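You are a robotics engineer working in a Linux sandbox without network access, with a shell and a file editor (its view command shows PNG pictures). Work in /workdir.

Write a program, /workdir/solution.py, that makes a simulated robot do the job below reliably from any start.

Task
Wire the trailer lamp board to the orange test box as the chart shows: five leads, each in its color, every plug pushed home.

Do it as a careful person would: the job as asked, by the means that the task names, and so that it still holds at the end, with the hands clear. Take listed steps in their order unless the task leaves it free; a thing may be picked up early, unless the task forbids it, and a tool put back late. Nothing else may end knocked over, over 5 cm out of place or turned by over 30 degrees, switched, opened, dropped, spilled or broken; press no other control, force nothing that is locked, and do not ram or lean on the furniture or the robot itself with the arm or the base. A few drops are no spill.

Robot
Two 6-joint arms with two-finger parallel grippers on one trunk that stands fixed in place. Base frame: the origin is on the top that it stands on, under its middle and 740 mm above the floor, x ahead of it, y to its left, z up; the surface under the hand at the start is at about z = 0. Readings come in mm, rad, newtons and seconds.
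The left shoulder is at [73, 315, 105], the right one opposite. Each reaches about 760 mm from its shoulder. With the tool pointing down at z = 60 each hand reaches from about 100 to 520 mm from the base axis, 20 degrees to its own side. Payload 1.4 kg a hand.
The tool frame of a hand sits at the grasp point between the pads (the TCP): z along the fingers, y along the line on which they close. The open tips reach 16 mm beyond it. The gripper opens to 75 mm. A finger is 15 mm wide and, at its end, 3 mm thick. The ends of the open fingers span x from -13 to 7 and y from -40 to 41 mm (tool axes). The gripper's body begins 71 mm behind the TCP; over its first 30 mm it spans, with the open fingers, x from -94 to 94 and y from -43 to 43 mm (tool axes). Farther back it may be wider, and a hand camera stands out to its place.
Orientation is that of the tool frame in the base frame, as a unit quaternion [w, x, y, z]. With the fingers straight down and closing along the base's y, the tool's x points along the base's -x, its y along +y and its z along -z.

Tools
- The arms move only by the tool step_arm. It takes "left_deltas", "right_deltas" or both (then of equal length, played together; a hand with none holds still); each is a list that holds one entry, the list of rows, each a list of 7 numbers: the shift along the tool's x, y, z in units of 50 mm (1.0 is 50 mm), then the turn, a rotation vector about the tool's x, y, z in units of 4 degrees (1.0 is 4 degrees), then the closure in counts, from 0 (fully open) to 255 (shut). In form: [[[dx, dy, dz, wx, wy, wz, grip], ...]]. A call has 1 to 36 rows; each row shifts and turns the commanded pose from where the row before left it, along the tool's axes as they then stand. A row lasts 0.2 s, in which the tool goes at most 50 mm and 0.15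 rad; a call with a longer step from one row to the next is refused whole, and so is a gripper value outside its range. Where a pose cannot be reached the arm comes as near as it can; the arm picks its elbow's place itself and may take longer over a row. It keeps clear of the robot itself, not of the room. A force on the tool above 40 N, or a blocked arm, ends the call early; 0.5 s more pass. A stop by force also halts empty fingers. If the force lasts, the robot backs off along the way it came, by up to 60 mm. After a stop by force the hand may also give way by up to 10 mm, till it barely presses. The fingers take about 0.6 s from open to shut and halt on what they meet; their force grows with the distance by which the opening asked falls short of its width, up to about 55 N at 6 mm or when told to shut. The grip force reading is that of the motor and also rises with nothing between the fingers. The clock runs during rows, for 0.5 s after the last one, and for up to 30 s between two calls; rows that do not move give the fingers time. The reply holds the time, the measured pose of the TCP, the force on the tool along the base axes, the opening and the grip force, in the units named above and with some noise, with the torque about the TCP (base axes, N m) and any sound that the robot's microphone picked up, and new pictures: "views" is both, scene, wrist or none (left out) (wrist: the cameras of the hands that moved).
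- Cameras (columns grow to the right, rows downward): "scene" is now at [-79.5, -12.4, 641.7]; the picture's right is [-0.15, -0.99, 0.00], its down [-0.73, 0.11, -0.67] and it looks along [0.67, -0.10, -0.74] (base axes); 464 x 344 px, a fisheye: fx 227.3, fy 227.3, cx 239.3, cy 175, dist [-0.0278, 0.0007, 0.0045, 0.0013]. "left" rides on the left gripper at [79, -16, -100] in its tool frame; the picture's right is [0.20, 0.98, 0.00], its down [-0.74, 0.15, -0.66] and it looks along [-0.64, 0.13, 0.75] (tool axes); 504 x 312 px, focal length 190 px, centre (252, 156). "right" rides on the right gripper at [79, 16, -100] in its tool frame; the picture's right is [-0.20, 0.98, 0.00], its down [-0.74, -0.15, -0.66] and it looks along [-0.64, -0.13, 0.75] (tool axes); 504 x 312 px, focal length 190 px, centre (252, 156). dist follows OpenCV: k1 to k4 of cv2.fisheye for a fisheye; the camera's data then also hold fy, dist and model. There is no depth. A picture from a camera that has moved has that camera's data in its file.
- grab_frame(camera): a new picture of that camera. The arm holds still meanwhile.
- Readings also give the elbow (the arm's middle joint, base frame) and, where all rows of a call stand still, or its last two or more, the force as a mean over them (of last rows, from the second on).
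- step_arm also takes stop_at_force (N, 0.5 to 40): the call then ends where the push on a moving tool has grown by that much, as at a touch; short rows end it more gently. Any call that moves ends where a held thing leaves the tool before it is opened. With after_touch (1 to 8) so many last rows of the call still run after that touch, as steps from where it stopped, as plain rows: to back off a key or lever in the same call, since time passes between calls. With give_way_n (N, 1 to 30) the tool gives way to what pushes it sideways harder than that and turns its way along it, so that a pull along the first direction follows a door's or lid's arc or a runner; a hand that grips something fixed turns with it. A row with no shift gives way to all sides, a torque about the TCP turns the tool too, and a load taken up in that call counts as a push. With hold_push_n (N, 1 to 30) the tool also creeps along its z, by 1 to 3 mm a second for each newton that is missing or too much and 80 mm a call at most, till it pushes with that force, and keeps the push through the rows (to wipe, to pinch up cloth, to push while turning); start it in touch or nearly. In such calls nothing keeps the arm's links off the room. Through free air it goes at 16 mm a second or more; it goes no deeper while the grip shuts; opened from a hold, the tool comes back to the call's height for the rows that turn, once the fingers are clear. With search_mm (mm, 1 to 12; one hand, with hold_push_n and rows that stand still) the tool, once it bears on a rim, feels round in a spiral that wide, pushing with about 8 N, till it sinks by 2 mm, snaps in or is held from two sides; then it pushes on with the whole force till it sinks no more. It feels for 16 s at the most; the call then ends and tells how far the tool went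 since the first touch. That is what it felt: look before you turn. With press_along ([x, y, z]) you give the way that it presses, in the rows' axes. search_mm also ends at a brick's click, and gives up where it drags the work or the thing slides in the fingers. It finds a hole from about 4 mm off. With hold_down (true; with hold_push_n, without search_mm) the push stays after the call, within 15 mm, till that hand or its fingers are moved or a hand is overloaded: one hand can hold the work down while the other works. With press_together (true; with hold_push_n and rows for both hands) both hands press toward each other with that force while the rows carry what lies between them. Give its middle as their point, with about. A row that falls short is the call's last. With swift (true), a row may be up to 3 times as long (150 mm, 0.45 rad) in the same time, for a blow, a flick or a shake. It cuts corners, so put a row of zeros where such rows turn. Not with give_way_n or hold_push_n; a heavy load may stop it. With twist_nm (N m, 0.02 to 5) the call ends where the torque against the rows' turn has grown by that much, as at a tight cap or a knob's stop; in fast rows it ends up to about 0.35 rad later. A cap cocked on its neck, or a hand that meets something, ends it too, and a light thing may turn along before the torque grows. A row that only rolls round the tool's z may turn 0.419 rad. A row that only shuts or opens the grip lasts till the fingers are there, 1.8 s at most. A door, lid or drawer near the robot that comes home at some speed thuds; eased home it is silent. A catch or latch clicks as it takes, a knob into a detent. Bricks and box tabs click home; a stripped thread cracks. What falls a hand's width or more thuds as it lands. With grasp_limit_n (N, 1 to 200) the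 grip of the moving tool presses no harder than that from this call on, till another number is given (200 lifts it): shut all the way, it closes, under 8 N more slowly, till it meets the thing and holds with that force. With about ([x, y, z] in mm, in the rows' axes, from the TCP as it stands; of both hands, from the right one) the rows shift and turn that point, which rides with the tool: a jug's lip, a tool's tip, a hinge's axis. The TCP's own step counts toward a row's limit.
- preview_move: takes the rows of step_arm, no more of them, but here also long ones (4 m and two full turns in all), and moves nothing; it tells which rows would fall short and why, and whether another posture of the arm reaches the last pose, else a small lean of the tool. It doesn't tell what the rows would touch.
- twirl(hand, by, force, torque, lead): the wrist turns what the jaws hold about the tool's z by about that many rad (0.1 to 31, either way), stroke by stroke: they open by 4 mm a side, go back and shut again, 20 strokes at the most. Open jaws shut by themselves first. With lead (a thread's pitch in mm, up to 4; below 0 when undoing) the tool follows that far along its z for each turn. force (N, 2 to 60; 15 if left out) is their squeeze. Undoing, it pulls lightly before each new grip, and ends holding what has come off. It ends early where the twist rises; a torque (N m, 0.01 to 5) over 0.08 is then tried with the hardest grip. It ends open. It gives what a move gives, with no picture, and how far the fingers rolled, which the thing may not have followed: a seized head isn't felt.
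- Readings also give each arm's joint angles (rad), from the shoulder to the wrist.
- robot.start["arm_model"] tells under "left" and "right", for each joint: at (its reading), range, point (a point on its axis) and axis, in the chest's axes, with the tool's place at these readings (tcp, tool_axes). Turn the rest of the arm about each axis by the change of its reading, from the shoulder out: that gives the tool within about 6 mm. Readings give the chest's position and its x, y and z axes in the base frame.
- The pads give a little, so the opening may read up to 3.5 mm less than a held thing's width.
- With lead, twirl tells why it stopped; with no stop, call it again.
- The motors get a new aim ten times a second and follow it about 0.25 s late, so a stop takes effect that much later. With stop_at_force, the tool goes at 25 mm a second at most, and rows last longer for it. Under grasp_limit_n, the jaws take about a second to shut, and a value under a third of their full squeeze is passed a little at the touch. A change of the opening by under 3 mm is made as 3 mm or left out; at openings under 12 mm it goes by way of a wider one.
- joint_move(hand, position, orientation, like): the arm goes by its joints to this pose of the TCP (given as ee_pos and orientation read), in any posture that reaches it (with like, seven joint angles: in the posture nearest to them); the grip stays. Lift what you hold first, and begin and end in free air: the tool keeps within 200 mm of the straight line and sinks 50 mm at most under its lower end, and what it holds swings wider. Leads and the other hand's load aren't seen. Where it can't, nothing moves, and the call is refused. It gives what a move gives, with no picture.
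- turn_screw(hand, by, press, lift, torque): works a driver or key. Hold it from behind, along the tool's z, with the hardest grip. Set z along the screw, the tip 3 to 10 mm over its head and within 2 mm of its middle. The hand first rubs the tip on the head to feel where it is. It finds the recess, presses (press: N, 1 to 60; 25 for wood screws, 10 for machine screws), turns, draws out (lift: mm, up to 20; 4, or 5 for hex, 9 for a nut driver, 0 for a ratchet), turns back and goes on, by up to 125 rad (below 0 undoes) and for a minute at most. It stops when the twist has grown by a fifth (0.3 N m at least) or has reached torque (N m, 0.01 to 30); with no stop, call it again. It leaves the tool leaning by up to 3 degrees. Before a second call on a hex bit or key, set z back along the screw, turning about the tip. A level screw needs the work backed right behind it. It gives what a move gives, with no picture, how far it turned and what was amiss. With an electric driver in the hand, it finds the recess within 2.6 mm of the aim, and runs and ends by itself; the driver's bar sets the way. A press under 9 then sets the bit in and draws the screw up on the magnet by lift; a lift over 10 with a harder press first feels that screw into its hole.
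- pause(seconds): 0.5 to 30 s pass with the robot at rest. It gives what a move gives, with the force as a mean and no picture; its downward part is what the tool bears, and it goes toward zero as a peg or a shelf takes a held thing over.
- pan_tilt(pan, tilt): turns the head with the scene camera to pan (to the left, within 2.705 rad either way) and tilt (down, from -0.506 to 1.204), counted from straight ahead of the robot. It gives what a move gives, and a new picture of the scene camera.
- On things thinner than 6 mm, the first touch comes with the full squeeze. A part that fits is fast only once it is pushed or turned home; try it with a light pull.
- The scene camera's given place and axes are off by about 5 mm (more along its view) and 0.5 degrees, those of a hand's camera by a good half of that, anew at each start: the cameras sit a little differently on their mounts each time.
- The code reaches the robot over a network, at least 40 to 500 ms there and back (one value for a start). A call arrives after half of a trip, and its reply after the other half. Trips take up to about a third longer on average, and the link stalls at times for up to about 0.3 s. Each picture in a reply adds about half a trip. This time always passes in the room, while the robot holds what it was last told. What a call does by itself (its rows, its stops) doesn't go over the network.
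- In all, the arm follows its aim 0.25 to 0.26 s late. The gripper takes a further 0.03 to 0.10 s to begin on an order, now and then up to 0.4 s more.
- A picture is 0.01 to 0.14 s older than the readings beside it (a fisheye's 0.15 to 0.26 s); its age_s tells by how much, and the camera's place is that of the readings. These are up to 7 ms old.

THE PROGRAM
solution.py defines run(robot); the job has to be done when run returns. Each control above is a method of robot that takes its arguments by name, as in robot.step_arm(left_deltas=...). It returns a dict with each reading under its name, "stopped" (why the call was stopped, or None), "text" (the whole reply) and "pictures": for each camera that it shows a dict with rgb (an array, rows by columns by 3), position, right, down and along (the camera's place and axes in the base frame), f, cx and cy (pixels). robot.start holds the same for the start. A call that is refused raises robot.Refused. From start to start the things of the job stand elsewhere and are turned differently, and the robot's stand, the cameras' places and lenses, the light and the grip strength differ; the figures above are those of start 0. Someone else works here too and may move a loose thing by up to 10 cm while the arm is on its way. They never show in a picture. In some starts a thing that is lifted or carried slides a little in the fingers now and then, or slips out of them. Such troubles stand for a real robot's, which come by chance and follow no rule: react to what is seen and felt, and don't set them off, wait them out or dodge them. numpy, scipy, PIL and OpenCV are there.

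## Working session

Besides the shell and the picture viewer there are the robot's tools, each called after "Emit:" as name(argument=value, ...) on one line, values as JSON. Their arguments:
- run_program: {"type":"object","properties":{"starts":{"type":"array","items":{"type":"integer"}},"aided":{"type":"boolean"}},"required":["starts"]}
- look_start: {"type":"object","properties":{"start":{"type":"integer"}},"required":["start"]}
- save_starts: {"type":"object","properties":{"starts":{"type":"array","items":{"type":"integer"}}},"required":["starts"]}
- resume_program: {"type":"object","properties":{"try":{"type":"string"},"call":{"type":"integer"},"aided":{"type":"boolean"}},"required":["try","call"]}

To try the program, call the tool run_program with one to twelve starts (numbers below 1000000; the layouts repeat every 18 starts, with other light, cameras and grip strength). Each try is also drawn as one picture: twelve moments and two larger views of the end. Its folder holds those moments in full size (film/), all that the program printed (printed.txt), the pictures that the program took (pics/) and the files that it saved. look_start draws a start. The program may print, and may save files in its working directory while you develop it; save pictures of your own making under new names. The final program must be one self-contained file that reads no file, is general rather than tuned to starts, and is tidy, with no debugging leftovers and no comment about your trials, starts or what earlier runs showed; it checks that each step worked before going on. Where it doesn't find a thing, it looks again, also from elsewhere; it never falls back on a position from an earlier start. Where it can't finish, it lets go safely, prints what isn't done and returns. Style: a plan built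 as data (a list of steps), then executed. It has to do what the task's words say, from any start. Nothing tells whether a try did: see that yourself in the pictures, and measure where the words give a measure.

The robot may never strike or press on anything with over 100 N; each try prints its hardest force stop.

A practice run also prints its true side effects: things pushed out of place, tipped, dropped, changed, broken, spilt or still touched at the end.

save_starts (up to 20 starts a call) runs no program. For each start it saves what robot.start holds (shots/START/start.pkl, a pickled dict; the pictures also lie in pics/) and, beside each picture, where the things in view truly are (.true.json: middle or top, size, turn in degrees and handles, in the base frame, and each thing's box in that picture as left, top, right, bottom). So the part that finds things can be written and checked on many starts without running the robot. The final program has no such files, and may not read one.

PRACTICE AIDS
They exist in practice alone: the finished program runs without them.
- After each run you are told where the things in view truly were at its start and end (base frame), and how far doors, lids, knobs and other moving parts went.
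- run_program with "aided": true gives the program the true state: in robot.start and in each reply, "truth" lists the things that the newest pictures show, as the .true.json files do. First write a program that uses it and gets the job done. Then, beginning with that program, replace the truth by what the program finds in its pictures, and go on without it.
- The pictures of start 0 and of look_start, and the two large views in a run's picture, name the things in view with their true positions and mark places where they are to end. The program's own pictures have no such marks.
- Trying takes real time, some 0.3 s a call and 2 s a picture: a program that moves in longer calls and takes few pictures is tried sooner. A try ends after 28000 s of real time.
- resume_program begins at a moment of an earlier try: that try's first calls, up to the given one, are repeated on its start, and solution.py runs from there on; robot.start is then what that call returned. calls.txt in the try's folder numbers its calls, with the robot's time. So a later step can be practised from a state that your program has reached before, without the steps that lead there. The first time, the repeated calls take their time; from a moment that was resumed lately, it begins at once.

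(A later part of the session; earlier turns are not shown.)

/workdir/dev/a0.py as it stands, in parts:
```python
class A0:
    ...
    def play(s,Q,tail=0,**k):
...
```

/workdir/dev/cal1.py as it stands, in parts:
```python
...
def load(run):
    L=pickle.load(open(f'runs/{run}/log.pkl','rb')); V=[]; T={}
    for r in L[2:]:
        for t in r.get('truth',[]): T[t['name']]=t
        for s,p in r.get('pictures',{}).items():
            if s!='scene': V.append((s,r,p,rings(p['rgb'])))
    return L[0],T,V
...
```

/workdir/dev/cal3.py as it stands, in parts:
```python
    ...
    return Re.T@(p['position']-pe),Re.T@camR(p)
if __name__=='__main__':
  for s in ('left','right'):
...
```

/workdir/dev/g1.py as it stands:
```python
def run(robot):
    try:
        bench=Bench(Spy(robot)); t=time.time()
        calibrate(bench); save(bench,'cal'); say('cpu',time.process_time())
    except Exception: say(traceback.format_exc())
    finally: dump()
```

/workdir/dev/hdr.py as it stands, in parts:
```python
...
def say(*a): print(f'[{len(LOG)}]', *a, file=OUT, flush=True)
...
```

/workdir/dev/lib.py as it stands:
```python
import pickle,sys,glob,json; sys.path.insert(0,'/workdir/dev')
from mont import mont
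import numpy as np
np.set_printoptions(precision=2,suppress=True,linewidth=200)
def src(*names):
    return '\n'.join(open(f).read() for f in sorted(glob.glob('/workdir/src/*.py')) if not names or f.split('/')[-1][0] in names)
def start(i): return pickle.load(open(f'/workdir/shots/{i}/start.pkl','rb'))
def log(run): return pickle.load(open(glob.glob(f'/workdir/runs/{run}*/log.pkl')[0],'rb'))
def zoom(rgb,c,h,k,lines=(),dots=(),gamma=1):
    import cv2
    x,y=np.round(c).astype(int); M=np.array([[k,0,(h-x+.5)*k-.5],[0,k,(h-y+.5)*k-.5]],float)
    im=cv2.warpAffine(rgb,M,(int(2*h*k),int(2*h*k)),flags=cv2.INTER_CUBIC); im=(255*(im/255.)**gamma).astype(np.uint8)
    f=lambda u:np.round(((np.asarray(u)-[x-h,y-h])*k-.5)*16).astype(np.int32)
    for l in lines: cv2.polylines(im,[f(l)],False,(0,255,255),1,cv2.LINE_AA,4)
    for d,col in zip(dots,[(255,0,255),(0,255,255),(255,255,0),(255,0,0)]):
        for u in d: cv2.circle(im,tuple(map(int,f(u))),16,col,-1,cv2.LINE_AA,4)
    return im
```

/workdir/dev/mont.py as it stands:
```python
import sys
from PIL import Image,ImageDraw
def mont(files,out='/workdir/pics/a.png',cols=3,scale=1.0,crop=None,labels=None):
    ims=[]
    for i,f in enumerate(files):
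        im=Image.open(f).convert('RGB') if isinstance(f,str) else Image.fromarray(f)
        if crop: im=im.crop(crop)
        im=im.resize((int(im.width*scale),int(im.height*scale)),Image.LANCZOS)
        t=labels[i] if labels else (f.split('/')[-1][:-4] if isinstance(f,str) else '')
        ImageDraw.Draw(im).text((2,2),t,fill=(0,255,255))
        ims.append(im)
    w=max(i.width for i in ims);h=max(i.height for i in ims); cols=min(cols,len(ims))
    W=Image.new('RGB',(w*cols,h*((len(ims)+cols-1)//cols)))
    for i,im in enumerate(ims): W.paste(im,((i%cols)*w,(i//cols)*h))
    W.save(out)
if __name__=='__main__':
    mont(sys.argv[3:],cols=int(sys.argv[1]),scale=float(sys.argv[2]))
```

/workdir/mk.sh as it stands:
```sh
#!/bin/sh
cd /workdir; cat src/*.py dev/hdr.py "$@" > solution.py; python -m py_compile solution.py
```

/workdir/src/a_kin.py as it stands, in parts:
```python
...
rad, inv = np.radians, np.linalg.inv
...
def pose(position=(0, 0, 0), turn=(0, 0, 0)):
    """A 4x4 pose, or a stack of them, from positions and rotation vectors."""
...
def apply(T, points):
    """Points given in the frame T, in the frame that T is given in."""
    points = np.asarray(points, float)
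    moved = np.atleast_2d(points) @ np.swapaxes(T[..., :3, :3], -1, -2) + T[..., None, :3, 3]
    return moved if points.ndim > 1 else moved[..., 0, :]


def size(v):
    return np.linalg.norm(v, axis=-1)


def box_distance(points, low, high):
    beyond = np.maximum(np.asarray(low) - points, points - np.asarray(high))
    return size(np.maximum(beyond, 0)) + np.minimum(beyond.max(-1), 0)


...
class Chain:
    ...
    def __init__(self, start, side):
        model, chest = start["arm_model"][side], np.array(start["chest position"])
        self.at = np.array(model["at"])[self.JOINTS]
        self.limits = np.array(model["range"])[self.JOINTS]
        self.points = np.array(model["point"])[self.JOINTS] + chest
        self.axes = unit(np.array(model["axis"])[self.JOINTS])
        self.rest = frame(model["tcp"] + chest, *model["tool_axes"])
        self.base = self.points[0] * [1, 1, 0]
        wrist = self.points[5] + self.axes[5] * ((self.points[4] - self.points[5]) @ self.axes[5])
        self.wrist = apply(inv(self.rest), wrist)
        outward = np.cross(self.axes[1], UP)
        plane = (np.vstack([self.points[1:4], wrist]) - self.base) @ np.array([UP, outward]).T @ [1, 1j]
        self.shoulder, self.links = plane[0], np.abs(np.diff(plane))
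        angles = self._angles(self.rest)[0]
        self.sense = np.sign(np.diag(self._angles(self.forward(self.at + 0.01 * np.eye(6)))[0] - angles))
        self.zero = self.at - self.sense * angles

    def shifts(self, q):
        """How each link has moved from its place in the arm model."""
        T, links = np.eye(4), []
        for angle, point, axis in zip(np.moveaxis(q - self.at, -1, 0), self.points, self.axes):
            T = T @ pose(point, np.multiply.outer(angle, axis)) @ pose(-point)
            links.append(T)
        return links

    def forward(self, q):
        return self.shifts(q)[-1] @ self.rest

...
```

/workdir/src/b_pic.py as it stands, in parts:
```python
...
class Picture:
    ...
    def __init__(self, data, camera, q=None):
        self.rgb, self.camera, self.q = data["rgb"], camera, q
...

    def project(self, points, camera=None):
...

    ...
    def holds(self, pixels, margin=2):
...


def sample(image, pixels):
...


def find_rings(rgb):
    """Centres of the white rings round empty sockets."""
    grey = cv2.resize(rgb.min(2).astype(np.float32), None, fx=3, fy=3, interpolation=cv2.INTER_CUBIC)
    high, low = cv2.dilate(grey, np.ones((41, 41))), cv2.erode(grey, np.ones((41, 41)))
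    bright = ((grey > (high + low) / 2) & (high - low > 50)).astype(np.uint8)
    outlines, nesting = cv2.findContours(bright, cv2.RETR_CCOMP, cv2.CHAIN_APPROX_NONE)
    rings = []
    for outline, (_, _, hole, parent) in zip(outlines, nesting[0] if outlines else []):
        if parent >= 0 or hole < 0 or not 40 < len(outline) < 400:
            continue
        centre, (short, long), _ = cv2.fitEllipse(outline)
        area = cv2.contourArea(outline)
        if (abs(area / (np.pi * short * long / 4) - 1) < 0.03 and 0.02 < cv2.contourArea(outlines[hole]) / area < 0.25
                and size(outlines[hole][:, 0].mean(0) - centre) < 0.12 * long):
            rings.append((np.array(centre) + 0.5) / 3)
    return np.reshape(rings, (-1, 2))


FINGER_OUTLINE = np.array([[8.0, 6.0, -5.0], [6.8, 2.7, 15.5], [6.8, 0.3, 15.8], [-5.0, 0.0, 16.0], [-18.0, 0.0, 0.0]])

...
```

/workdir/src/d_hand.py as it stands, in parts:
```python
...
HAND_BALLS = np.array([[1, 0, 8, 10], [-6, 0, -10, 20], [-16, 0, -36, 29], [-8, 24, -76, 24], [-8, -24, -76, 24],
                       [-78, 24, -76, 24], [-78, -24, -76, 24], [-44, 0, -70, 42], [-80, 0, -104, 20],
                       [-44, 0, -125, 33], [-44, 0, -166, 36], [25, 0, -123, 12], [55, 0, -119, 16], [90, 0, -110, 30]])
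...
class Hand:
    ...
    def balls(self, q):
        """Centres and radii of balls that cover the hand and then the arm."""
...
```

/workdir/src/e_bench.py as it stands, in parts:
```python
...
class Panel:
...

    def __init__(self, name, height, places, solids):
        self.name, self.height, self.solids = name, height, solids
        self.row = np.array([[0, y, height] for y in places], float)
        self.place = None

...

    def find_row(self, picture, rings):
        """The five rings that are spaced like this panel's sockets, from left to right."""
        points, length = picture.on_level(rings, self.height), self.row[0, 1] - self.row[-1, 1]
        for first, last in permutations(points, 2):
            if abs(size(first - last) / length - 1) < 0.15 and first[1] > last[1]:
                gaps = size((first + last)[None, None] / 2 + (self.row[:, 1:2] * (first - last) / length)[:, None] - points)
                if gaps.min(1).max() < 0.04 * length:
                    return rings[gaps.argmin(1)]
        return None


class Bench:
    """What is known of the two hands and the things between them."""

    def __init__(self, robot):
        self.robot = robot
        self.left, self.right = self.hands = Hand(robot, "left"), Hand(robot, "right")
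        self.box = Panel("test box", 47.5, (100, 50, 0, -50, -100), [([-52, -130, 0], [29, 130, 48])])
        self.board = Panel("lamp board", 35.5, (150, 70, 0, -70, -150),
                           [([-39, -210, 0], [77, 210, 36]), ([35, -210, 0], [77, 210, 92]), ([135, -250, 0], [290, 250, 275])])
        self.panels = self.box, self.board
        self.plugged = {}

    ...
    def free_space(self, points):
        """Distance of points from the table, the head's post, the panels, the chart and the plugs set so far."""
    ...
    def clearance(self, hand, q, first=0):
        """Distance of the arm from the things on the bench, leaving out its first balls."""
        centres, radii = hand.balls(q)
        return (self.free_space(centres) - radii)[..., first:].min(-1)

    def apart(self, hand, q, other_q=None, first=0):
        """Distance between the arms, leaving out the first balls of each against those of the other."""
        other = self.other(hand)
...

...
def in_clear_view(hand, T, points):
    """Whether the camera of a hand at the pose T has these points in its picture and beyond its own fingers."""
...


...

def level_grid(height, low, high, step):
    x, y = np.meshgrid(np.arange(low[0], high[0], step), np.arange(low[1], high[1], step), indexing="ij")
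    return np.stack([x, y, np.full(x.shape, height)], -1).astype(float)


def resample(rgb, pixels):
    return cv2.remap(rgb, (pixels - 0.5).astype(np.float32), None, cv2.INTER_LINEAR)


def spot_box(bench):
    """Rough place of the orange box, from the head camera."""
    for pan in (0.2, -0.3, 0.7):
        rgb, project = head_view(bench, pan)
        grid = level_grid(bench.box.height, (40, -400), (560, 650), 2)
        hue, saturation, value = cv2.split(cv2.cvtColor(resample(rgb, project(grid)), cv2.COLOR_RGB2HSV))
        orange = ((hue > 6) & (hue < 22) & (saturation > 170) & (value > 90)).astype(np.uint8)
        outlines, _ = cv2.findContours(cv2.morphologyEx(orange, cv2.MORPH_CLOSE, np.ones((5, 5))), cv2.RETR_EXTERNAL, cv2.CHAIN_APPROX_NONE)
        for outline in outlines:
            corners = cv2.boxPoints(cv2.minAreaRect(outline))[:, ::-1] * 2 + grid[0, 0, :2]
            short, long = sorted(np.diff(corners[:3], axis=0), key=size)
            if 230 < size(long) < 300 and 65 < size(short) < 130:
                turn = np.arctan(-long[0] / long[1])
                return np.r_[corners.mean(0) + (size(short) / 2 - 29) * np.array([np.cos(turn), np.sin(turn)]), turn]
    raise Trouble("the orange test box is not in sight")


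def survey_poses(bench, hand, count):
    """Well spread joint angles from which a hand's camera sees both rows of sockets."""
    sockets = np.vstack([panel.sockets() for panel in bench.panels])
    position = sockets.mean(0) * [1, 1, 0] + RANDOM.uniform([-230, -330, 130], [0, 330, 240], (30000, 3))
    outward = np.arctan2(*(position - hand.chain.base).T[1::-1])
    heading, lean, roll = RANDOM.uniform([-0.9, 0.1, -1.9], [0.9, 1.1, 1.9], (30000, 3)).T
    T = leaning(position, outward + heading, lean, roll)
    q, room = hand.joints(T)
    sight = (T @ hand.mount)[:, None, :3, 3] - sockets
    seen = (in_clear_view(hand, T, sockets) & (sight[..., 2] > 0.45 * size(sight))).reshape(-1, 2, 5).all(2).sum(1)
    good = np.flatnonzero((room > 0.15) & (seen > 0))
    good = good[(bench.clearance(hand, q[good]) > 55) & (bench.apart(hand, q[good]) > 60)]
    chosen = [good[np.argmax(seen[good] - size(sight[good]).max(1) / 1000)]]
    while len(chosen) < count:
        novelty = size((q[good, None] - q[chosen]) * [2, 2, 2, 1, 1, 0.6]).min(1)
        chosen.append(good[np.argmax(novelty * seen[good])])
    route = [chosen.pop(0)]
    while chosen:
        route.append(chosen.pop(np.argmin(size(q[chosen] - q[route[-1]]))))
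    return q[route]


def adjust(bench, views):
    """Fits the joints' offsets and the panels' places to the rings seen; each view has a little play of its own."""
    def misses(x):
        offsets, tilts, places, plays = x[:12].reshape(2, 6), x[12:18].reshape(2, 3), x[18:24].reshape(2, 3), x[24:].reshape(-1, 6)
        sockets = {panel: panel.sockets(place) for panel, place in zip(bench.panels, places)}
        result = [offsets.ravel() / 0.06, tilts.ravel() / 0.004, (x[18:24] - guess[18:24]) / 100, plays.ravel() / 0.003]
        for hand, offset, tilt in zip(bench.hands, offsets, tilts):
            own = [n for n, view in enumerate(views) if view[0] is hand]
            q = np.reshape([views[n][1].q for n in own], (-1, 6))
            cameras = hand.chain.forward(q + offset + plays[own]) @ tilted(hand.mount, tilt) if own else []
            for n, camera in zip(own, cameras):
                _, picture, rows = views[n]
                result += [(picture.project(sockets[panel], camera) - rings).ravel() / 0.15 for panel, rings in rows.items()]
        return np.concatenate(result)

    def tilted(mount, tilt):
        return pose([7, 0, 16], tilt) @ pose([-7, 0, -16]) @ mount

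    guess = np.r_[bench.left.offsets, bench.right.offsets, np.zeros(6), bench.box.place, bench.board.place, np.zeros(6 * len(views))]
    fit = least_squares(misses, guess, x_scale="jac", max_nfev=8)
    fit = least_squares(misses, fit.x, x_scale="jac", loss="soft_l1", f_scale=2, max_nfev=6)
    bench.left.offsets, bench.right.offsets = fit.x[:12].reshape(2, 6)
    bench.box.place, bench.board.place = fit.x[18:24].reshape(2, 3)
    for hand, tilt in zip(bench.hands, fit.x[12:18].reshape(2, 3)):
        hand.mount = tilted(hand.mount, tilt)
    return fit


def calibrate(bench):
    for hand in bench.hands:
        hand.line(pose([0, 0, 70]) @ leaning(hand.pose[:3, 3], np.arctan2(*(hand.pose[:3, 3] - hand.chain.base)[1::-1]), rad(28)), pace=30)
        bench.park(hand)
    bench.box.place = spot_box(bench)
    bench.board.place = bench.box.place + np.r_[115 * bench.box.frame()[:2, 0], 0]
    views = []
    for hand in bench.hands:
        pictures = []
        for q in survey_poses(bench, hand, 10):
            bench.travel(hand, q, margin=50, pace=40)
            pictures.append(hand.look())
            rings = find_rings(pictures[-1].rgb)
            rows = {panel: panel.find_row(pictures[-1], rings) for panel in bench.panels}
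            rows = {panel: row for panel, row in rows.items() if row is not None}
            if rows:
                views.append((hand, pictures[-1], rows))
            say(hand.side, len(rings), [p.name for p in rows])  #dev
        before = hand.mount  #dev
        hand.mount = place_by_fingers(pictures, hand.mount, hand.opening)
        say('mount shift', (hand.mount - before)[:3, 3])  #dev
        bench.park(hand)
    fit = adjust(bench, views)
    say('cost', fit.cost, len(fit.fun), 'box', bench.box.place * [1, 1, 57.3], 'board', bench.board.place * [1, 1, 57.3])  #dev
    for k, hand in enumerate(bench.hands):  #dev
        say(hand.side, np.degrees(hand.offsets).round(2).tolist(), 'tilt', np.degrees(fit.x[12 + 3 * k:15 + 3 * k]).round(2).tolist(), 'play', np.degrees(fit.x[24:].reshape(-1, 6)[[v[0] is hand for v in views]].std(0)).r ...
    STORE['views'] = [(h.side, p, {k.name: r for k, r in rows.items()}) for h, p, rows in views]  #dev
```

View /workdir/pics/a.png

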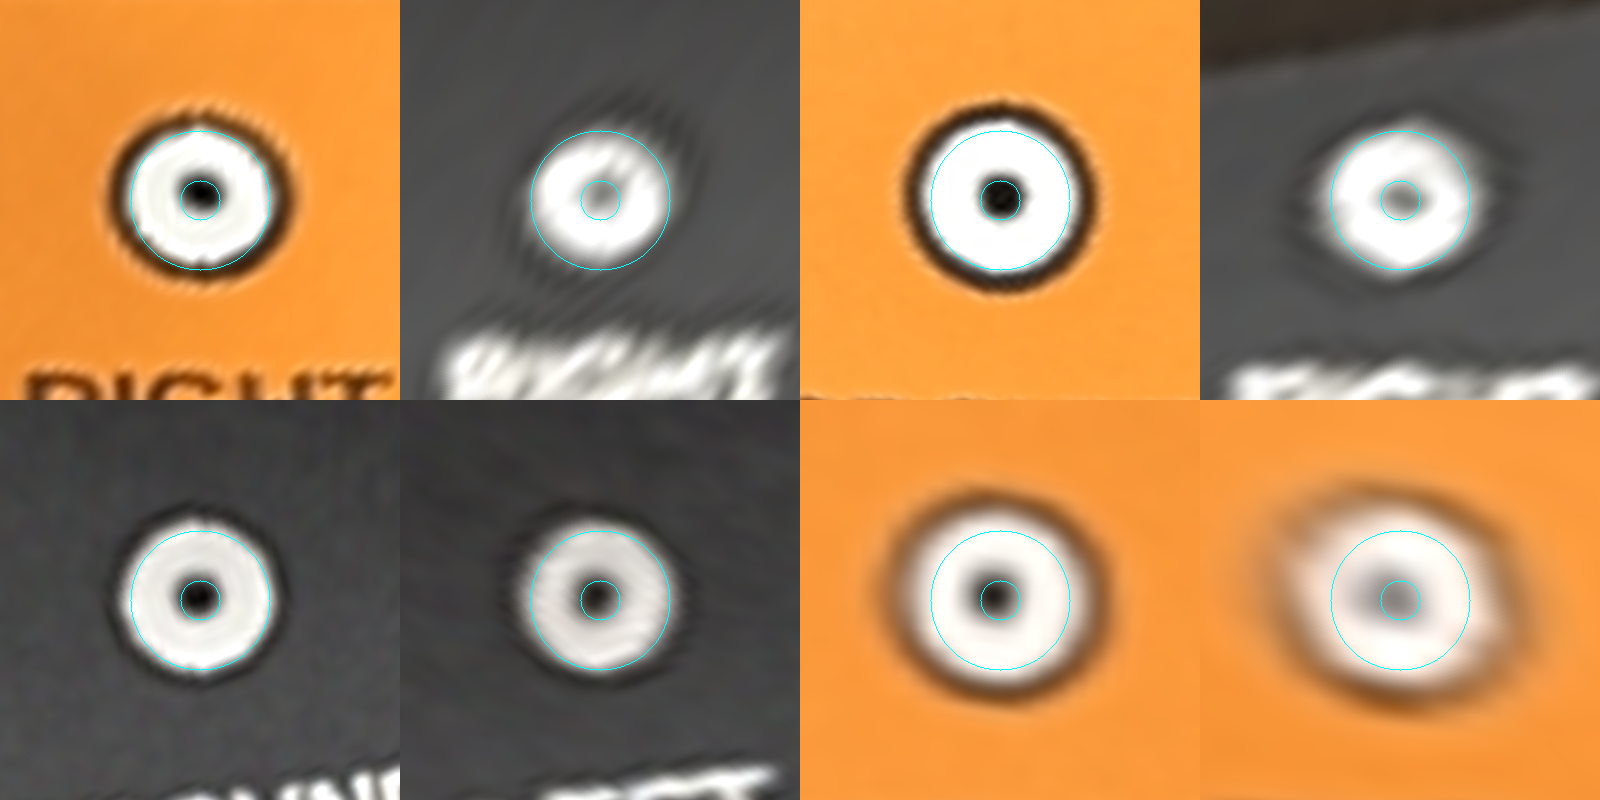

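```bash
cd /workdir && python - <<'E'
s=open('src/b_pic.py').read()
a=s.index('def find_rings'); b=s.index('FINGER_OUTLINE')
s=s[:a]+'''def level_grid(height, low, high, step):
    x, y = np.meshgrid(np.arange(low[0], high[0], step), np.arange(low[1], high[1], step), indexing="ij")
    return np.stack([x, y, np.full(x.shape, height)], -1).astype(float)


def resample(image, pixels):
    return cv2.remap(image, (pixels - 0.5).astype(np.float32), None, cv2.INTER_CUBIC)


def find_rings(picture, height, low, high):
    """Centres of the white rings round empty sockets, on a level plane between two corners."""
    step, half = 0.75, 15
    grid = level_grid(height, low, high, step)
    pixels = picture.project(grid)
    grey = resample(picture.rgb.min(2), pixels).astype(np.float32)
    radius = step * np.hypot(*np.mgrid[-half:half + 1, -half:half + 1])
    ring = cv2.GaussianBlur(((radius > 2.2) & (radius < 7.6)).astype(np.float32), (0, 0), 1.3)
    match = np.pad(cv2.matchTemplate(grey, ring, cv2.TM_CCOEFF_NORMED), half)
    contrast = cv2.filter2D(grey, -1, (ring - ring.mean()) / ring.var() / ring.size)
    peaks = (match == cv2.dilate(match, np.ones((15, 15)))) & (match > 0.78) & (contrast > 50) & picture.holds(pixels, 10)
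    rings = []
    for i, j in np.argwhere(peaks):
        lines = np.array([match[i - 1:i + 2, j], match[i, j - 1:j + 2]])
        rings.append(grid[i, j] + step * np.r_[(lines @ [1, 0, -1]) / (lines @ [2, -4, 2]), 0])
    return np.reshape(rings, (-1, 3))


'''+s[b:]
open('src/b_pic.py','w').write(s)

s=open('src/e_bench.py').read()
a=s.index('def level_grid'); b=s.index('def spot_box'); s=s[:a]+s[b:]
a=s.index('    def find_row'); b=s.index('class Bench')
s=s[:a]+'''    def rings(self, picture, reach):
        """The empty sockets of this panel that a picture shows within some reach of their expected places."""
        sockets = self.sockets()
        rings = find_rings(picture, self.height, sockets.min(0) - reach - 12, sockets.max(0) + reach + 12)
        around = picture.project(rings[:, None] + [[0, 14, 0], [0, -14, 0], [14, 0, 0]])
        redness = np.median(sample(picture.rgb[..., 0] * 1.0 - picture.rgb[..., 2], around), 1)
        return rings[(redness > 70) == self.orange]

    def whole_row(self, picture):
        """Pixels of all five sockets by their number, known by their spacing; empty if one is missing."""
        rings, length = self.rings(picture, 90), self.row[0, 1] - self.row[-1, 1]
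        for first, last in permutations(rings, 2):
            if abs(size(first - last) / length - 1) < 0.15 and first[1] > last[1]:
                gaps = size((first + last) / 2 + (self.row[:, 1:2] * (first - last) / length)[:, None] - rings)
                if gaps.min(1).max() < 0.04 * length:
                    return dict(enumerate(picture.project(rings[gaps.argmin(1)])))
        return {}

    def seen(self, picture, reach=16):
        """Pixels of the sockets that are seen near their expected places, by their number."""
        rings = self.rings(picture, reach)
        gaps = size(rings[:, None] - self.sockets())
        return {gap.argmin(): pixel for gap, pixel in zip(gaps, picture.project(rings)) if gap.min() < reach}


'''+s[b:]
s=s.replace('''def __init__(self, name, height, places, solids):
        self.name, self.height, self.solids = name, height, solids''','''def __init__(self, name, orange, height, places, solids):
        self.name, self.orange, self.height, self.solids = name, orange, height, solids''').replace('"test box", 47.5','"test box", True, 47.5').replace('"lamp board", 35.5','"lamp board", False, 35.5')
s=s.replace('''        """Distance of the arm from the things on the bench, leaving out its first balls."""
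        centres, radii = hand.balls(q)
        return (self.free_space(centres) - radii)[..., first:].min(-1)
''','''        """Distance of the arm from the things on the bench, leaving out its first balls, and of the hand from its arm."""
        centres, radii = hand.balls(q)
        count = len(HAND_BALLS)
        own = size(centres[..., :count, None, :] - centres[..., None, -4:, :]) - radii[:count, None] - 45
        foot = box_distance(centres[..., :count, :] - hand.chain.base, [-50, -50, 0], [50, 50, 130]) - radii[:count]
        return np.min([(self.free_space(centres) - radii)[..., first:].min(-1), own.min((-1, -2)), foot.min(-1)], 0)
''')
a=s.index('    seen = (in_clear_view'); b=s.index('    route = [chosen')
s=s[:a]+'''    seen = in_clear_view(hand, T, sockets) & (sight[..., 2] / size(sight) ** 2 > 1 / 480)
    worth = seen.sum(1) + 3 * seen.reshape(-1, 2, 5).all(2).sum(1)
    good = np.flatnonzero((room > 0.15) & (worth > 3))
    good = good[(bench.clearance(hand, q[good]) > 45) & (bench.apart(hand, q[good]) > 60)]
    chosen = [good[np.argmax(worth[good] - size(sight[good]).max(1) / 1000)]]
    while len(chosen) < count:
        novelty = size((q[good, None] - q[chosen]) * [2, 1.5, 1.5, 1, 1, 0.6]).min(1)
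        chosen.append(good[np.argmax(novelty * worth[good])])
'''+s[b:]
s=s.replace("RANDOM.uniform([-230, -330, 130], [0, 330, 240], (30000, 3))","RANDOM.uniform([-200, -300, 120], [80, 300, 220], (30000, 3))")
s=s.replace("""                result += [(picture.project(sockets[panel], camera) - rings).ravel() / 0.15 for panel, rings in rows.items()]""",
"""                result += [(picture.project(sockets[panel][list(row)], camera) - list(row.values())).ravel() / 0.15
                           for panel, row in rows.items() if row]""")
s=s.replace("""        hand.mount = tilted(hand.mount, tilt)
""","""        hand.mount = tilted(hand.mount, tilt)
    for hand, picture, _ in views:
        picture.camera = hand.chain.forward(picture.q + hand.offsets) @ hand.mount
""")
a=s.index("            rings = find_rings(pictures[-1]"); b=s.index("        before = hand.mount")
s=s[:a]+"""            views.append((hand, pictures[-1], {panel: panel.whole_row(pictures[-1]) for panel in bench.panels}))
"""+s[b:]
s=s.replace("""    fit = adjust(bench, views)
""","""    say([(h.side[0], *map(len, rows.values())) for h, p, rows in views])  #dev
    adjust(bench, views)
    views = [(hand, picture, {panel: panel.seen(picture) for panel in bench.panels}) for hand, picture, _ in views]
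    say([(h.side[0], *map(len, rows.values())) for h, p, rows in views])  #dev
    fit = adjust(bench, views)
""")
open('src/e_bench.py','w').write(s)
E
./mk.sh dev/g1.py
```

```text
(no output)
```

Emit:
run_program(starts=[0,5,4], aided=true)

```text
start 0: the program ran to its end; ended at 113 s after 51 calls; force stops 0; side effects: none; picture: runs/014_start0/film.png
truly, at the start (base frame, mm): white test lead middle [333.0, 497.0, 2.0]; white bullet plug middle [206.0, 479.0, 7.0], turned 106.0 degrees; white bullet plug middle [215.0, 448.0, 7.0], turned 106.0 degrees; brown test lead middle [335.0, -290.0, 6.0]; brown bullet plug middle [213.0, -320.0, 7.0], turned 109.0 degrees; brown bullet plug middle [223.0, -350.0, 7.0], turned 109.0 degrees; yellow test lead middle [420.0, 562.0, 2.0]; yellow bullet plug middle [293.0, 551.0, 7.0], turned 101.0 degrees; yellow bullet plug middle [299.0, 521.0, 7.0], turned 109.0 degrees; green test lead middle [486.0, -372.0, 2.0]; green bullet plug middle [382.0, -298.0, 7.0], turned 62.0 degrees; green bullet plug middle [367.0, -326.0, 6.0], turned 62.0 degrees; blue test lead middle [537.0, 323.0, 2.0]; trailer lamp board middle [368.0, 38.0, 46.0], turned -89.0 degrees; wiring chart middle [545.0, 32.0, 133.0], turned -90.0 degrees; five way test box middle [220.0, 40.0, 24.0], turned -90.0 degrees
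truly, at the end (base frame, mm): white test lead middle [333.0, 497.0, 2.0]; brown test lead middle [335.0, -290.0, 6.0]; brown bullet plug middle [213.0, -320.0, 7.0], turned 109.0 degrees; brown bullet plug middle [223.0, -350.0, 7.0], turned 109.0 degrees; yellow test lead middle [420.0, 562.0, 2.0]; green test lead middle [486.0, -372.0, 2.0]; blue test lead middle [537.0, 323.0, 2.0]

start 5: the program ran to its end; ended at 126 s after 49 calls; force stops 0; side effects: none; picture: runs/014_start5/film.png
truly, at the start (base frame, mm): white test lead middle [310.0, 738.0, 2.0]; white bullet plug middle [199.0, 802.0, 7.0], turned 67.0 degrees; white bullet plug middle [187.0, 772.0, 7.0], turned 67.0 degrees; brown test lead middle [519.0, -140.0, 2.0]; brown bullet plug middle [405.0, -81.0, 6.0], turned 70.0 degrees; brown bullet plug middle [394.0, -111.0, 7.0], turned 70.0 degrees; yellow test lead middle [382.0, 603.0, 5.0]; yellow bullet plug middle [256.0, 591.0, 7.0], turned 100.0 degrees; green test lead middle [407.0, -41.0, 2.0]; blue test lead middle [498.0, 719.0, 2.0]; blue bullet plug middle [408.0, 629.0, 7.0], turned 128.0 degrees; trailer lamp board middle [360.0, 240.0, 46.0], turned -90.0 degrees; wiring chart middle [540.0, 264.0, 133.0], turned -88.0 degrees; five way test box middle [220.0, 240.0, 24.0], turned -90.0 degrees; clevis end middle [681.0, -601.0, 203.0], turned -54.0 degrees
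truly, at the end (base frame, mm): brown test lead middle [519.0, -140.0, 2.0]; yellow test lead middle [382.0, 603.0, 5.0]; green test lead middle [407.0, -41.0, 2.0]; green bullet plug middle [289.0, -89.0, 7.0], turned 119.0 degrees; green bullet plug middle [304.0, -117.0, 7.0], turned 119.0 degrees; blue test lead middle [498.0, 719.0, 2.0]; five way test box middle [220.0, 240.0, 24.0], turned -90.0 degrees; trailer lamp board middle [360.0, 240.0, 46.0], turned -90.0 degrees

start 4: the program ran to its end; ended at 104 s after 51 calls; force stops 0; side effects: none; picture: runs/014_start4/film.png
truly, at the start (base frame, mm): white test lead middle [383.0, 563.0, 5.0]; white bullet plug middle [257.0, 571.0, 7.0], turned 99.0 degrees; white bullet plug middle [262.0, 539.0, 7.0], turned 99.0 degrees; brown test lead middle [433.0, -321.0, 2.0]; brown bullet plug middle [320.0, -262.0, 7.0], turned 70.0 degrees; brown bullet plug middle [309.0, -292.0, 6.0], turned 70.0 degrees; yellow test lead middle [496.0, 588.0, 2.0]; yellow bullet plug middle [368.0, 583.0, 7.0], turned 100.0 degrees; green test lead middle [558.0, -238.0, 2.0]; green bullet plug middle [430.0, -231.0, 7.0], turned 94.0 degrees; green bullet plug middle [433.0, -263.0, 7.0], turned 94.0 degrees; blue bullet plug middle [471.0, 383.0, 7.0], turned 114.0 degrees; wiring chart middle [581.0, 54.0, 133.0], turned -90.0 degrees; trailer lamp board middle [410.0, 90.0, 46.0], turned -90.0 degrees; five way test box middle [270.0, 90.0, 24.0], turned -90.0 degrees
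truly, at the end (base frame, mm): white test lead middle [383.0, 563.0, 5.0]; brown test lead middle [433.0, -321.0, 2.0]; brown bullet plug middle [320.0, -262.0, 7.0], turned 70.0 degrees; brown bullet plug middle [309.0, -292.0, 6.0], turned 70.0 degrees; yellow test lead middle [496.0, 588.0, 2.0]; green test lead middle [558.0, -238.0, 2.0]; green bullet plug middle [430.0, -231.0, 7.0], turned 94.0 degrees; green bullet plug middle [433.0, -263.0, 7.0], turned 94.0 degrees; blue test lead middle [580.0, 450.0, 2.0]; five way test box middle [270.0, 90.0, 24.0], turned -90.0 degrees
```

```bash
cd /workdir && cat runs/014*/out.txt | cut -c1-300 | sed "s/'//g; s/, /,/g"
```

```text
[27] mount shift [0.8 5.5 3.2]
[49] mount shift [ 2.2 -2.6 -0.8]
[51] [(l,5,5),(l,5,5),(l,5,0),(l,5,5),(l,5,0),(l,5,0),(l,5,0),(l,5,0),(l,0,0),(l,5,0),(r,5,5),(r,5,5),(r,5,5),(r,5,0),(r,5,5),(r,5,5),(r,5,0),(r,5,5),(r,5,0),(r,5,0)]
[51] [(l,5,5),(l,5,5),(l,5,3),(l,5,5),(l,5,4),(l,5,4),(l,5,4),(l,5,4),(l,4,3),(l,5,1),(r,5,5),(r,5,5),(r,5,5),(r,5,3),(r,5,5),(r,5,5),(r,5,3),(r,5,5),(r,5,1),(r,5,2)]
[51] cost 60.16558179481855 496 box [231.1  43.7   0.1] board [348.3  41.7   1.2]
[51] left [-0.46,0.92,-0.91,0.89,-0.56,-4.9] tilt [-0.01,-0.04,-0.06] play [0.09,0.17,0.07,0.16,0.23,0.11]
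[51] right [0.3,0.53,-0.15,0.16,0.95,6.74] tilt [-0.02,-0.07,0.1] play [0.15,0.19,0.14,0.22,0.12,0.11]
[51] saved cal
[51] cpu 10.558094278
[27] mount shift [ 3.1  0.7 -3.2]
[49] mount shift [ 1.   1.2 -0.4]
[51] [(l,0,5),(l,0,5),(l,0,0),(l,0,0),(l,5,0),(l,5,5),(l,0,0),(l,0,0),(l,0,0),(l,0,0),(r,5,5),(r,5,5),(r,5,0),(r,5,0),(r,5,5),(r,5,0),(r,0,0),(r,0,0),(r,5,0),(r,5,0)]
[51] [(l,2,5),(l,4,5),(l,4,4),(l,5,5),(l,5,4),(l,5,5),(l,2,2),(l,4,3),(l,4,3),(l,3,3),(r,5,5),(r,5,5),(r,5,4),(r,5,4),(r,5,5),(r,5,4),(r,4,4),(r,4,3),(r,5,2),(r,5,2)]
[51] cost 108.97767332415785 470 box [284.5  81.4  -2.5] board [394.1  76.6  -2.5]
[51] left [3.56,0.95,-1.54,-2.4,2.49,-2.65] tilt [0.11,0.27,-0.23] play [0.1,0.12,0.12,0.21,0.17,0.25]
[51] right [-1.91,0.72,-0.49,3.33,1.57,1.31] tilt [-0.07,-0.11,-0.11] play [0.15,0.18,0.26,0.17,0.15,0.2]
[51] saved cal
[51] cpu 9.68835737
[27] mount shift [ 3.7  0.9 -2.8]
[48] mount shift [-1.6 -3.3  2.7]
[49] [(l,5,5),(l,5,0),(l,5,0),(l,5,5),(l,5,0),(l,0,5),(l,0,0),(l,0,0),(l,5,0),(l,0,0),(r,0,0),(r,0,0),(r,0,0),(r,0,0),(r,0,0),(r,5,0),(r,0,0),(r,5,0),(r,0,0),(r,5,0)]
[49] [(l,5,5),(l,5,3),(l,5,4),(l,5,5),(l,5,2),(l,0,5),(l,3,3),(l,4,2),(l,5,4),(l,4,3),(r,5,0),(r,4,4),(r,5,3),(r,3,4),(r,5,5),(r,5,5),(r,5,5),(r,5,2),(r,3,3),(r,5,3)]
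[49] cost 125.43397496120656 456 box [240.8 231.7  -2.4] board [350.4 227.1  -2.4]
[49] left [1.98,0.54,-1.18,-2.13,-0.49,0.85] tilt [0.13,0.07,0.18] play [0.2,0.26,0.06,0.26,0.49,0.16]
[49] right [-2.67,0.3,0.82,3.03,-0.86,0.53] tilt [0.16,0.03,-0.21] play [0.21,0.12,0.05,0.1,0.13,0.23]
[49] saved cal
[49] cpu 18.780407263
```

```bash
cd /workdir && sed -i 's/survey_poses(bench, hand, 10)/survey_poses(bench, hand, VIEWS)/; s/^            pictures.append(hand.look())/&\n            pictures[-1].heading = hand.heading  #dev/' src/e_bench.py && sed -i 's/^def calibrate/VIEWS = 10\n\n\ndef calibrate/' src/e_bench.py && (echo "VIEWS=40"; cat dev/g1.py) > /tmp/g.py && ./mk.sh /tmp/g.py
```

```text
(no output)
```

Emit:
run_program(starts=[4,5,7], aided=true)

```text
start 4: the program ran to its end; ended at 246 s after 169 calls; force stops 0; side effects: none; picture: runs/015_start4/film.png
truly, at the start (base frame, mm): white test lead middle [383.0, 563.0, 5.0]; white bullet plug middle [257.0, 571.0, 7.0], turned 99.0 degrees; white bullet plug middle [262.0, 539.0, 7.0], turned 99.0 degrees; brown test lead middle [433.0, -321.0, 2.0]; brown bullet plug middle [320.0, -262.0, 7.0], turned 70.0 degrees; brown bullet plug middle [309.0, -292.0, 6.0], turned 70.0 degrees; yellow test lead middle [496.0, 588.0, 2.0]; yellow bullet plug middle [368.0, 583.0, 7.0], turned 100.0 degrees; green test lead middle [558.0, -238.0, 2.0]; green bullet plug middle [430.0, -231.0, 7.0], turned 94.0 degrees; green bullet plug middle [433.0, -263.0, 7.0], turned 94.0 degrees; blue bullet plug middle [471.0, 383.0, 7.0], turned 114.0 degrees; wiring chart middle [581.0, 54.0, 133.0], turned -90.0 degrees; trailer lamp board middle [410.0, 90.0, 46.0], turned -90.0 degrees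; five way test box middle [270.0, 90.0, 24.0], turned -90.0 degrees
truly, at the end (base frame, mm): white test lead middle [383.0, 563.0, 5.0]; brown test lead middle [433.0, -321.0, 2.0]; yellow test lead middle [496.0, 588.0, 2.0]; green test lead middle [558.0, -238.0, 2.0]; blue test lead middle [580.0, 450.0, 2.0]; blue bullet plug middle [458.0, 413.0, 7.0], turned 114.0 degrees; blue bullet plug middle [471.0, 383.0, 7.0], turned 114.0 degrees

start 5: the program ran to its end; ended at 330 s after 169 calls; force stops 0; side effects: none; picture: runs/015_start5/film.png
truly, at the start (base frame, mm): white test lead middle [310.0, 738.0, 2.0]; white bullet plug middle [199.0, 802.0, 7.0], turned 67.0 degrees; white bullet plug middle [187.0, 772.0, 7.0], turned 67.0 degrees; brown test lead middle [519.0, -140.0, 2.0]; brown bullet plug middle [405.0, -81.0, 6.0], turned 70.0 degrees; brown bullet plug middle [394.0, -111.0, 7.0], turned 70.0 degrees; yellow test lead middle [382.0, 603.0, 5.0]; yellow bullet plug middle [256.0, 591.0, 7.0], turned 100.0 degrees; green test lead middle [407.0, -41.0, 2.0]; blue test lead middle [498.0, 719.0, 2.0]; blue bullet plug middle [408.0, 629.0, 7.0], turned 128.0 degrees; trailer lamp board middle [360.0, 240.0, 46.0], turned -90.0 degrees; wiring chart middle [540.0, 264.0, 133.0], turned -88.0 degrees; five way test box middle [220.0, 240.0, 24.0], turned -90.0 degrees; clevis end middle [681.0, -601.0, 203.0], turned -54.0 degrees
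truly, at the end (base frame, mm): brown test lead middle [519.0, -140.0, 2.0]; yellow test lead middle [382.0, 603.0, 5.0]; green test lead middle [407.0, -41.0, 2.0]; green bullet plug middle [289.0, -89.0, 7.0], turned 119.0 degrees; green bullet plug middle [304.0, -117.0, 7.0], turned 119.0 degrees; blue test lead middle [498.0, 719.0, 2.0]; five way test box middle [220.0, 240.0, 24.0], turned -90.0 degrees; trailer lamp board middle [360.0, 240.0, 46.0], turned -90.0 degrees

start 7: the program ran to its end; ended at 246 s after 169 calls; force stops 0; side effects: none; picture: runs/015_start7/film.png
truly, at the start (base frame, mm): white test lead middle [333.0, 531.0, 6.0]; white bullet plug middle [207.0, 506.0, 6.0], turned -80.0 degrees; brown test lead middle [507.0, -360.0, 2.0]; brown bullet plug middle [386.0, -317.0, 7.0], turned 77.0 degrees; brown bullet plug middle [379.0, -348.0, 6.0], turned 77.0 degrees; yellow test lead middle [405.0, 557.0, 2.0]; yellow bullet plug middle [288.0, 504.0, 7.0], turned 107.0 degrees; green test lead middle [432.0, -492.0, 1.0]; green bullet plug middle [315.0, -441.0, 6.0], turned 73.0 degrees; green bullet plug middle [306.0, -472.0, 6.0], turned 73.0 degrees; blue test lead middle [491.0, 468.0, 2.0]; blue bullet plug middle [364.0, 454.0, 7.0], turned 103.0 degrees; blue bullet plug middle [371.0, 423.0, 7.0], turned 103.0 degrees; trailer lamp board middle [360.0, 40.0, 46.0], turned -90.0 degrees; wiring chart middle [550.0, 35.0, 133.0], turned -88.0 degrees; five way test box middle [220.0, 40.0, 24.0], turned -90.0 degrees
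truly, at the end (base frame, mm): white test lead middle [333.0, 531.0, 6.0]; brown test lead middle [507.0, -360.0, 2.0]; yellow test lead middle [405.0, 557.0, 2.0]; green test lead middle [432.0, -492.0, 1.0]; green bullet plug middle [315.0, -441.0, 6.0], turned 73.0 degrees; green bullet plug middle [306.0, -472.0, 6.0], turned 73.0 degrees; blue test lead middle [491.0, 468.0, 2.0]; blue bullet plug middle [364.0, 454.0, 7.0], turned 103.0 degrees; blue bullet plug middle [371.0, 423.0, 7.0], turned 103.0 degrees; five way test box middle [220.0, 40.0, 24.0], turned -90.0 degrees
```

```bash
cd /workdir && cat runs/015*/out.txt | grep -v '(' | cut -c1-300 | sed "s/'//g; s/, /,/g"; grep -A12 Trace runs/015*/out.txt | tail -5
```

```text
[87] mount shift [ 3.1  0.7 -3. ]
[168] mount shift [ 0.9  1.2 -0.2]
[169] cost 438.2358327371379 1768 box [285.   81.4  -2.5] board [394.6  76.6  -2.5]
[169] left [3.61,1.03,-1.61,-2.4,2.57,-2.42] tilt [0.04,0.23,-0.02] play [0.14,0.14,0.22,0.23,0.17,0.21]
[169] right [-1.93,0.83,-0.57,3.37,1.58,1.43] tilt [-0.16,-0.01,-0.23] play [0.17,0.17,0.21,0.15,0.17,0.16]
[169] saved cal
[169] cpu 58.647537009
[87] mount shift [ 3.7  0.8 -2.9]
[168] mount shift [-1.7 -3.3  2.7]
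[169] cost 484.57436059583364 1672 box [241.4 231.8  -2.4] board [351.  227.2  -2.4]
[169] left [1.81,0.62,-1.13,-2.11,-1.0,0.24] tilt [0.15,0.01,0.0] play [0.22,0.23,0.11,0.29,0.51,0.18]
[169] right [-2.8,0.38,0.74,3.03,-0.9,0.51] tilt [0.0,0.12,-0.13] play [0.17,0.17,0.08,0.11,0.15,0.2]
[169] saved cal
[169] cpu 53.450265151
[87] mount shift [ 4.8  1.2 -1. ]
[168] mount shift [-0.2 -1.3  3. ]
[169] cost 353.48000308289727 1776 box [219.8  44.8   2.3] board [329.   49.3   2.5]
[169] left [-2.34,0.98,0.62,4.78,-0.42,-0.17] tilt [0.13,-0.04,-0.02] play [0.19,0.23,0.09,0.2,0.28,0.2]
[169] right [2.21,0.4,-0.24,-0.13,-0.33,-2.79] tilt [-0.03,-0.06,0.09] play [0.22,0.2,0.09,0.18,0.2,0.16]
[169] saved cal
[169] cpu 60.376113838
```

```bash
cd /workdir && cat > dev/cal5.py <<'E'
exec(open('/workdir/dev/lib.py').read()); exec(src())
class Rb: pass
def truthP(D):
    T={}
    for r in [D['start']]+D['log']:
        for t in r.get('truth',[]): T[t['name']]=t
    out={}
    for n,k,dx in (('test box','five way test box',11.5),('lamp board','trailer lamp board',-19)):
        a=rad(T[k]['yaw']+90); out[n]=np.r_[np.array(T[k]['centre'][:2])+dx*np.array([np.cos(a),np.sin(a)]),a]
    return out
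def prep(run):
    D=log(run); rb=Rb(); rb.start=D['start']; B=Bench(rb); cal=pickle.load(open(glob.glob(f'/workdir/runs/{run}*/cal.pkl')[0],'rb'))
    for h,s in zip(B.hands,cal['hands']): h.mount0=h.mount; h.__dict__.update(s)
    P=truthP(D); out={}
    for p in B.panels: p.place=P[p.name]
    for h in B.hands:
        V=[v for v in D['views'] if v[0]==h.side and sum(map(len,v[2].values()))>=6]
        uv=np.full((len(V),10,2),np.nan)
        for i,(s,p,rows) in enumerate(V):
            for k,n in enumerate(('test box','lamp board')):
                for j,u in rows[n].items(): uv[i,5*k+j]=u
        out[h.side]=(h,np.array([v[1]['q'] for v in V]),np.array([v[1]['heading'] for v in V]),uv)
    return B,out,D
def torque(h,q):
    S=h.chain.shifts(q); c=h.chain
    m=[(1,apply(S[1],(c.points[1]+c.points[2])/2),1.3),(2,apply(S[2],(c.points[2]+c.points[3])/2),1.0),(3,apply(S[3],c.points[4]),0.5),(5,apply(S[5]@c.rest,[-35,0,-105]),1.0)]
    tau=np.zeros(q.shape)
    for j in range(6):
        P=apply(S[j],c.points[j]); A=S[j][:,:3,:3]@c.axes[j]
        for k,x,w in m:
            if j<=k: tau[:,j]+=(A*np.cross(x-P,[0,0,-9.8*w])).sum(1)/1000
    return tau
SD=dict(off=[.06]*6,mt=[3]*3,mr=[.005]*3,base=[15,15,5,.02,.02,1e-6],comp=[.01]*6,back=[.005]*6,gs=[.005]*6,lin=[.02]*6,link=[3]*9,ax=[.01]*12)
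def cams(h,q,hd,tau,X,play=0):
    c=h.chain; p0,a0=c.points.copy(),c.axes.copy()
    qq=q+X['off']+X['comp']*tau+X['back']*hd+X['gs']*np.tanh(tau/0.1)+X['lin']*(q-q.mean(0))+play
    T=pose(c.base+X['base'][:3],X['base'][3:])@pose(-c.base)
    for j in range(6):
        T=T@pose(c.points[j],np.multiply.outer(qq[:,j]-c.at[j],c.axes[j]))
        T=T@pose(X['link'][3*(j-1):3*j] if 1<=j<=3 else (0,0,0),X['ax'][3*j:3*j+3] if j<4 else (0,0,0))@pose(-c.points[j])
    return T@c.rest@pose(X['mt'])@h.mount0@pose(turn=X['mr'])
def fit(B,d,use,show=False):
    h,q,hd,uv=d; W=np.vstack([p.sockets() for p in B.panels]); tau=torque(h,q); ok=np.isfinite(uv)
    un=lambda x:{k:(x[sum(len(SD[u]) for u in use[:use.index(k)]):][:len(SD[k])] if k in use else np.zeros(len(SD[k]))) for k in SD}
    sd=np.concatenate([SD[k] for k in use])
    def e(x,play=0):
        l=apply(inv(cams(h,q,hd,tau,un(x),play)),W); return np.where(ok,l[...,:2]/l[...,2:]*189.7+[252,156]-uv,0).reshape(len(q),20)
    x=np.zeros(len(sd)); x[:6]=h.offsets
    J=np.stack([(e(x,np.eye(6)[j]*1e-4)-e(x))/1e-4 for j in range(6)],-1)
    C=J@J.transpose(0,2,1)*0.002**2+0.1**2*np.eye(20); Wh=np.linalg.cholesky(inv(C)).transpose(0,2,1)
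    f=least_squares(lambda x:np.r_[(Wh@e(x)[...,None]).ravel(),x/sd],x,x_scale=sd,loss='soft_l1',f_scale=2)
    r=e(f.x); play=-(0.002**2*J.transpose(0,2,1)@inv(C)@r[...,None])[...,0]
    print('  ',h.side,'+'.join(use[3:]).ljust(22),'cost',round(f.cost),'px',np.sqrt((r**2).sum()/ok.sum()).round(2),'play',np.degrees(play.std(0)))
    if show:
        X=un(f.x)
        print('      ',' '.join(f"{k} {(X[k]*(1 if k in('mt','link') else np.r_[1,1,1,57.3,57.3,57.3] if k=='base' else 57.3))}" for k in use),'fingers',(h.mount-h.mount0)[:3,3])
    return play,q,hd,tau
if __name__=='__main__':
  for run in sys.argv[1:]:
    B,O,D=prep(run); print(run,D['start']['chest axes'],D['start']['chest position'])
    for s in O:
        b=['off','mt','mr']
        for ex in ([],['base'],['base','comp'],['base','back'],['base','gs'],['base','lin'],['base','link'],['base','ax']): fit(B,O[s],b+ex,show=ex==['base'])
E
python dev/cal5.py 015_start4 015_start7
```

```text
015_start4 [[1.0, 0.0, 0.0], [0.0, 1.0, 0.0], [0.0, 0.0, 1.0]] [0.1, 0.2, 105.0]
   left                        cost 1058 px 2.56 play [0.27 0.33 0.42 0.42 0.35 0.39]
   left base                   cost 148 px 1.05 play [0.11 0.11 0.06 0.09 0.11 0.09]
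       off [ 0.85  0.06  0.24 -3.77  2.78 -3.02] mt [ 2.01  1.02 -3.85] mr [-0.1  -0.08 -0.08] base [-15.37  -5.59   5.9   -0.22   0.91  -0.  ] fingers [ 2.99  1.31 -3.21]
   left base+comp              cost 124 px 0.97 play [0.11 0.06 0.06 0.08 0.1  0.07]
   left base+back              cost 129 px 0.9 play [0.08 0.11 0.07 0.08 0.09 0.07]
   left base+gs                cost 137 px 0.97 play [0.11 0.11 0.05 0.09 0.1  0.08]
   left base+lin               cost 121 px 0.98 play [0.1  0.06 0.05 0.07 0.1  0.07]
   left base+link              cost 141 px 1.09 play [0.11 0.09 0.07 0.1  0.11 0.08]
   left base+ax                cost 139 px 1.01 play [0.1  0.11 0.07 0.09 0.1  0.08]
   right                        cost 1035 px 2.37 play [0.3  0.28 0.32 0.2  0.28 0.4 ]
   right base                   cost 161 px 0.94 play [0.13 0.07 0.04 0.08 0.08 0.08]
       off [0.56 0.11 0.56 2.35 1.98 0.88] mt [ 0.34  0.64 -1.54] mr [-0.18  0.25  0.2 ] base [ 9.85  0.17  4.21 -0.27  1.03  0.  ] fingers [ 1.05  0.19 -0.29]
   right base+comp              cost 149 px 0.81 play [0.13 0.07 0.03 0.05 0.07 0.06]
   right base+back              cost 131 px 0.56 play [0.05 0.05 0.04 0.06 0.08 0.06]
   right base+gs                cost 157 px 0.91 play [0.13 0.07 0.04 0.08 0.07 0.07]
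   right base+lin               cost 150 px 0.81 play [0.12 0.06 0.04 0.06 0.07 0.07]
   right base+link              cost 157 px 0.93 play [0.12 0.07 0.04 0.07 0.08 0.07]
   right base+ax                cost 151 px 0.83 play [0.1  0.06 0.04 0.08 0.08 0.07]
015_start7 [[1.0, 0.0, 0.0], [0.0, 1.0, 0.0], [0.0, 0.0, 1.0]] [-0.1, 0.1, 105.0]
   left                        cost 3105 px 3.58 play [0.73 0.77 0.74 0.66 0.68 0.55]
   left base                   cost 194 px 0.78 play [0.11 0.11 0.08 0.07 0.09 0.13]
       off [ 0.24  0.07  0.72  4.7  -0.2   0.06] mt [ 3.28  1.01 -3.24] mr [0.07 0.07 0.02] base [20.92  2.57 -1.    0.64  0.76 -0.  ] fingers [ 4.06  0.8  -1.48]
   left base+comp              cost 183 px 0.74 play [0.11 0.09 0.08 0.07 0.07 0.11]
   left base+back              cost 180 px 0.72 play [0.07 0.1  0.08 0.06 0.08 0.12]
   left base+gs                cost 182 px 0.68 play [0.11 0.08 0.07 0.07 0.08 0.12]
   left base+lin               cost 181 px 0.74 play [0.11 0.08 0.08 0.07 0.07 0.11]
   left base+link              cost 184 px 0.78 play [0.11 0.09 0.07 0.07 0.09 0.12]
   left base+ax                cost 186 px 0.68 play [0.11 0.11 0.06 0.05 0.08 0.12]
   right                        cost 334 px 1.07 play [0.16 0.09 0.1  0.15 0.19 0.11]
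   right base                   cost 249 px 0.96 play [0.16 0.05 0.07 0.09 0.12 0.1 ]
       off [ 0.1   0.19  0.05 -0.77 -0.03 -2.73] mt [-1.66 -1.11  1.88] mr [-0.04 -0.09 -0.08] base [-4.5  -0.27  2.28 -0.42  0.57  0.  ] fingers [-0.65 -0.97  2.7 ]
   right base+comp              cost 234 px 0.8 play [0.15 0.05 0.06 0.06 0.09 0.09]
   right base+back              cost 212 px 0.52 play [0.07 0.05 0.06 0.07 0.07 0.08]
   right base+gs                cost 241 px 0.89 play [0.15 0.05 0.07 0.09 0.1  0.09]
   right base+lin               cost 232 px 0.81 play [0.14 0.05 0.07 0.06 0.08 0.09]
   right base+link              cost 245 px 0.95 play [0.15 0.04 0.07 0.07 0.12 0.1 ]
   right base+ax                cost 248 px 0.95 play [0.16 0.05 0.07 0.08 0.12 0.1 ]
```

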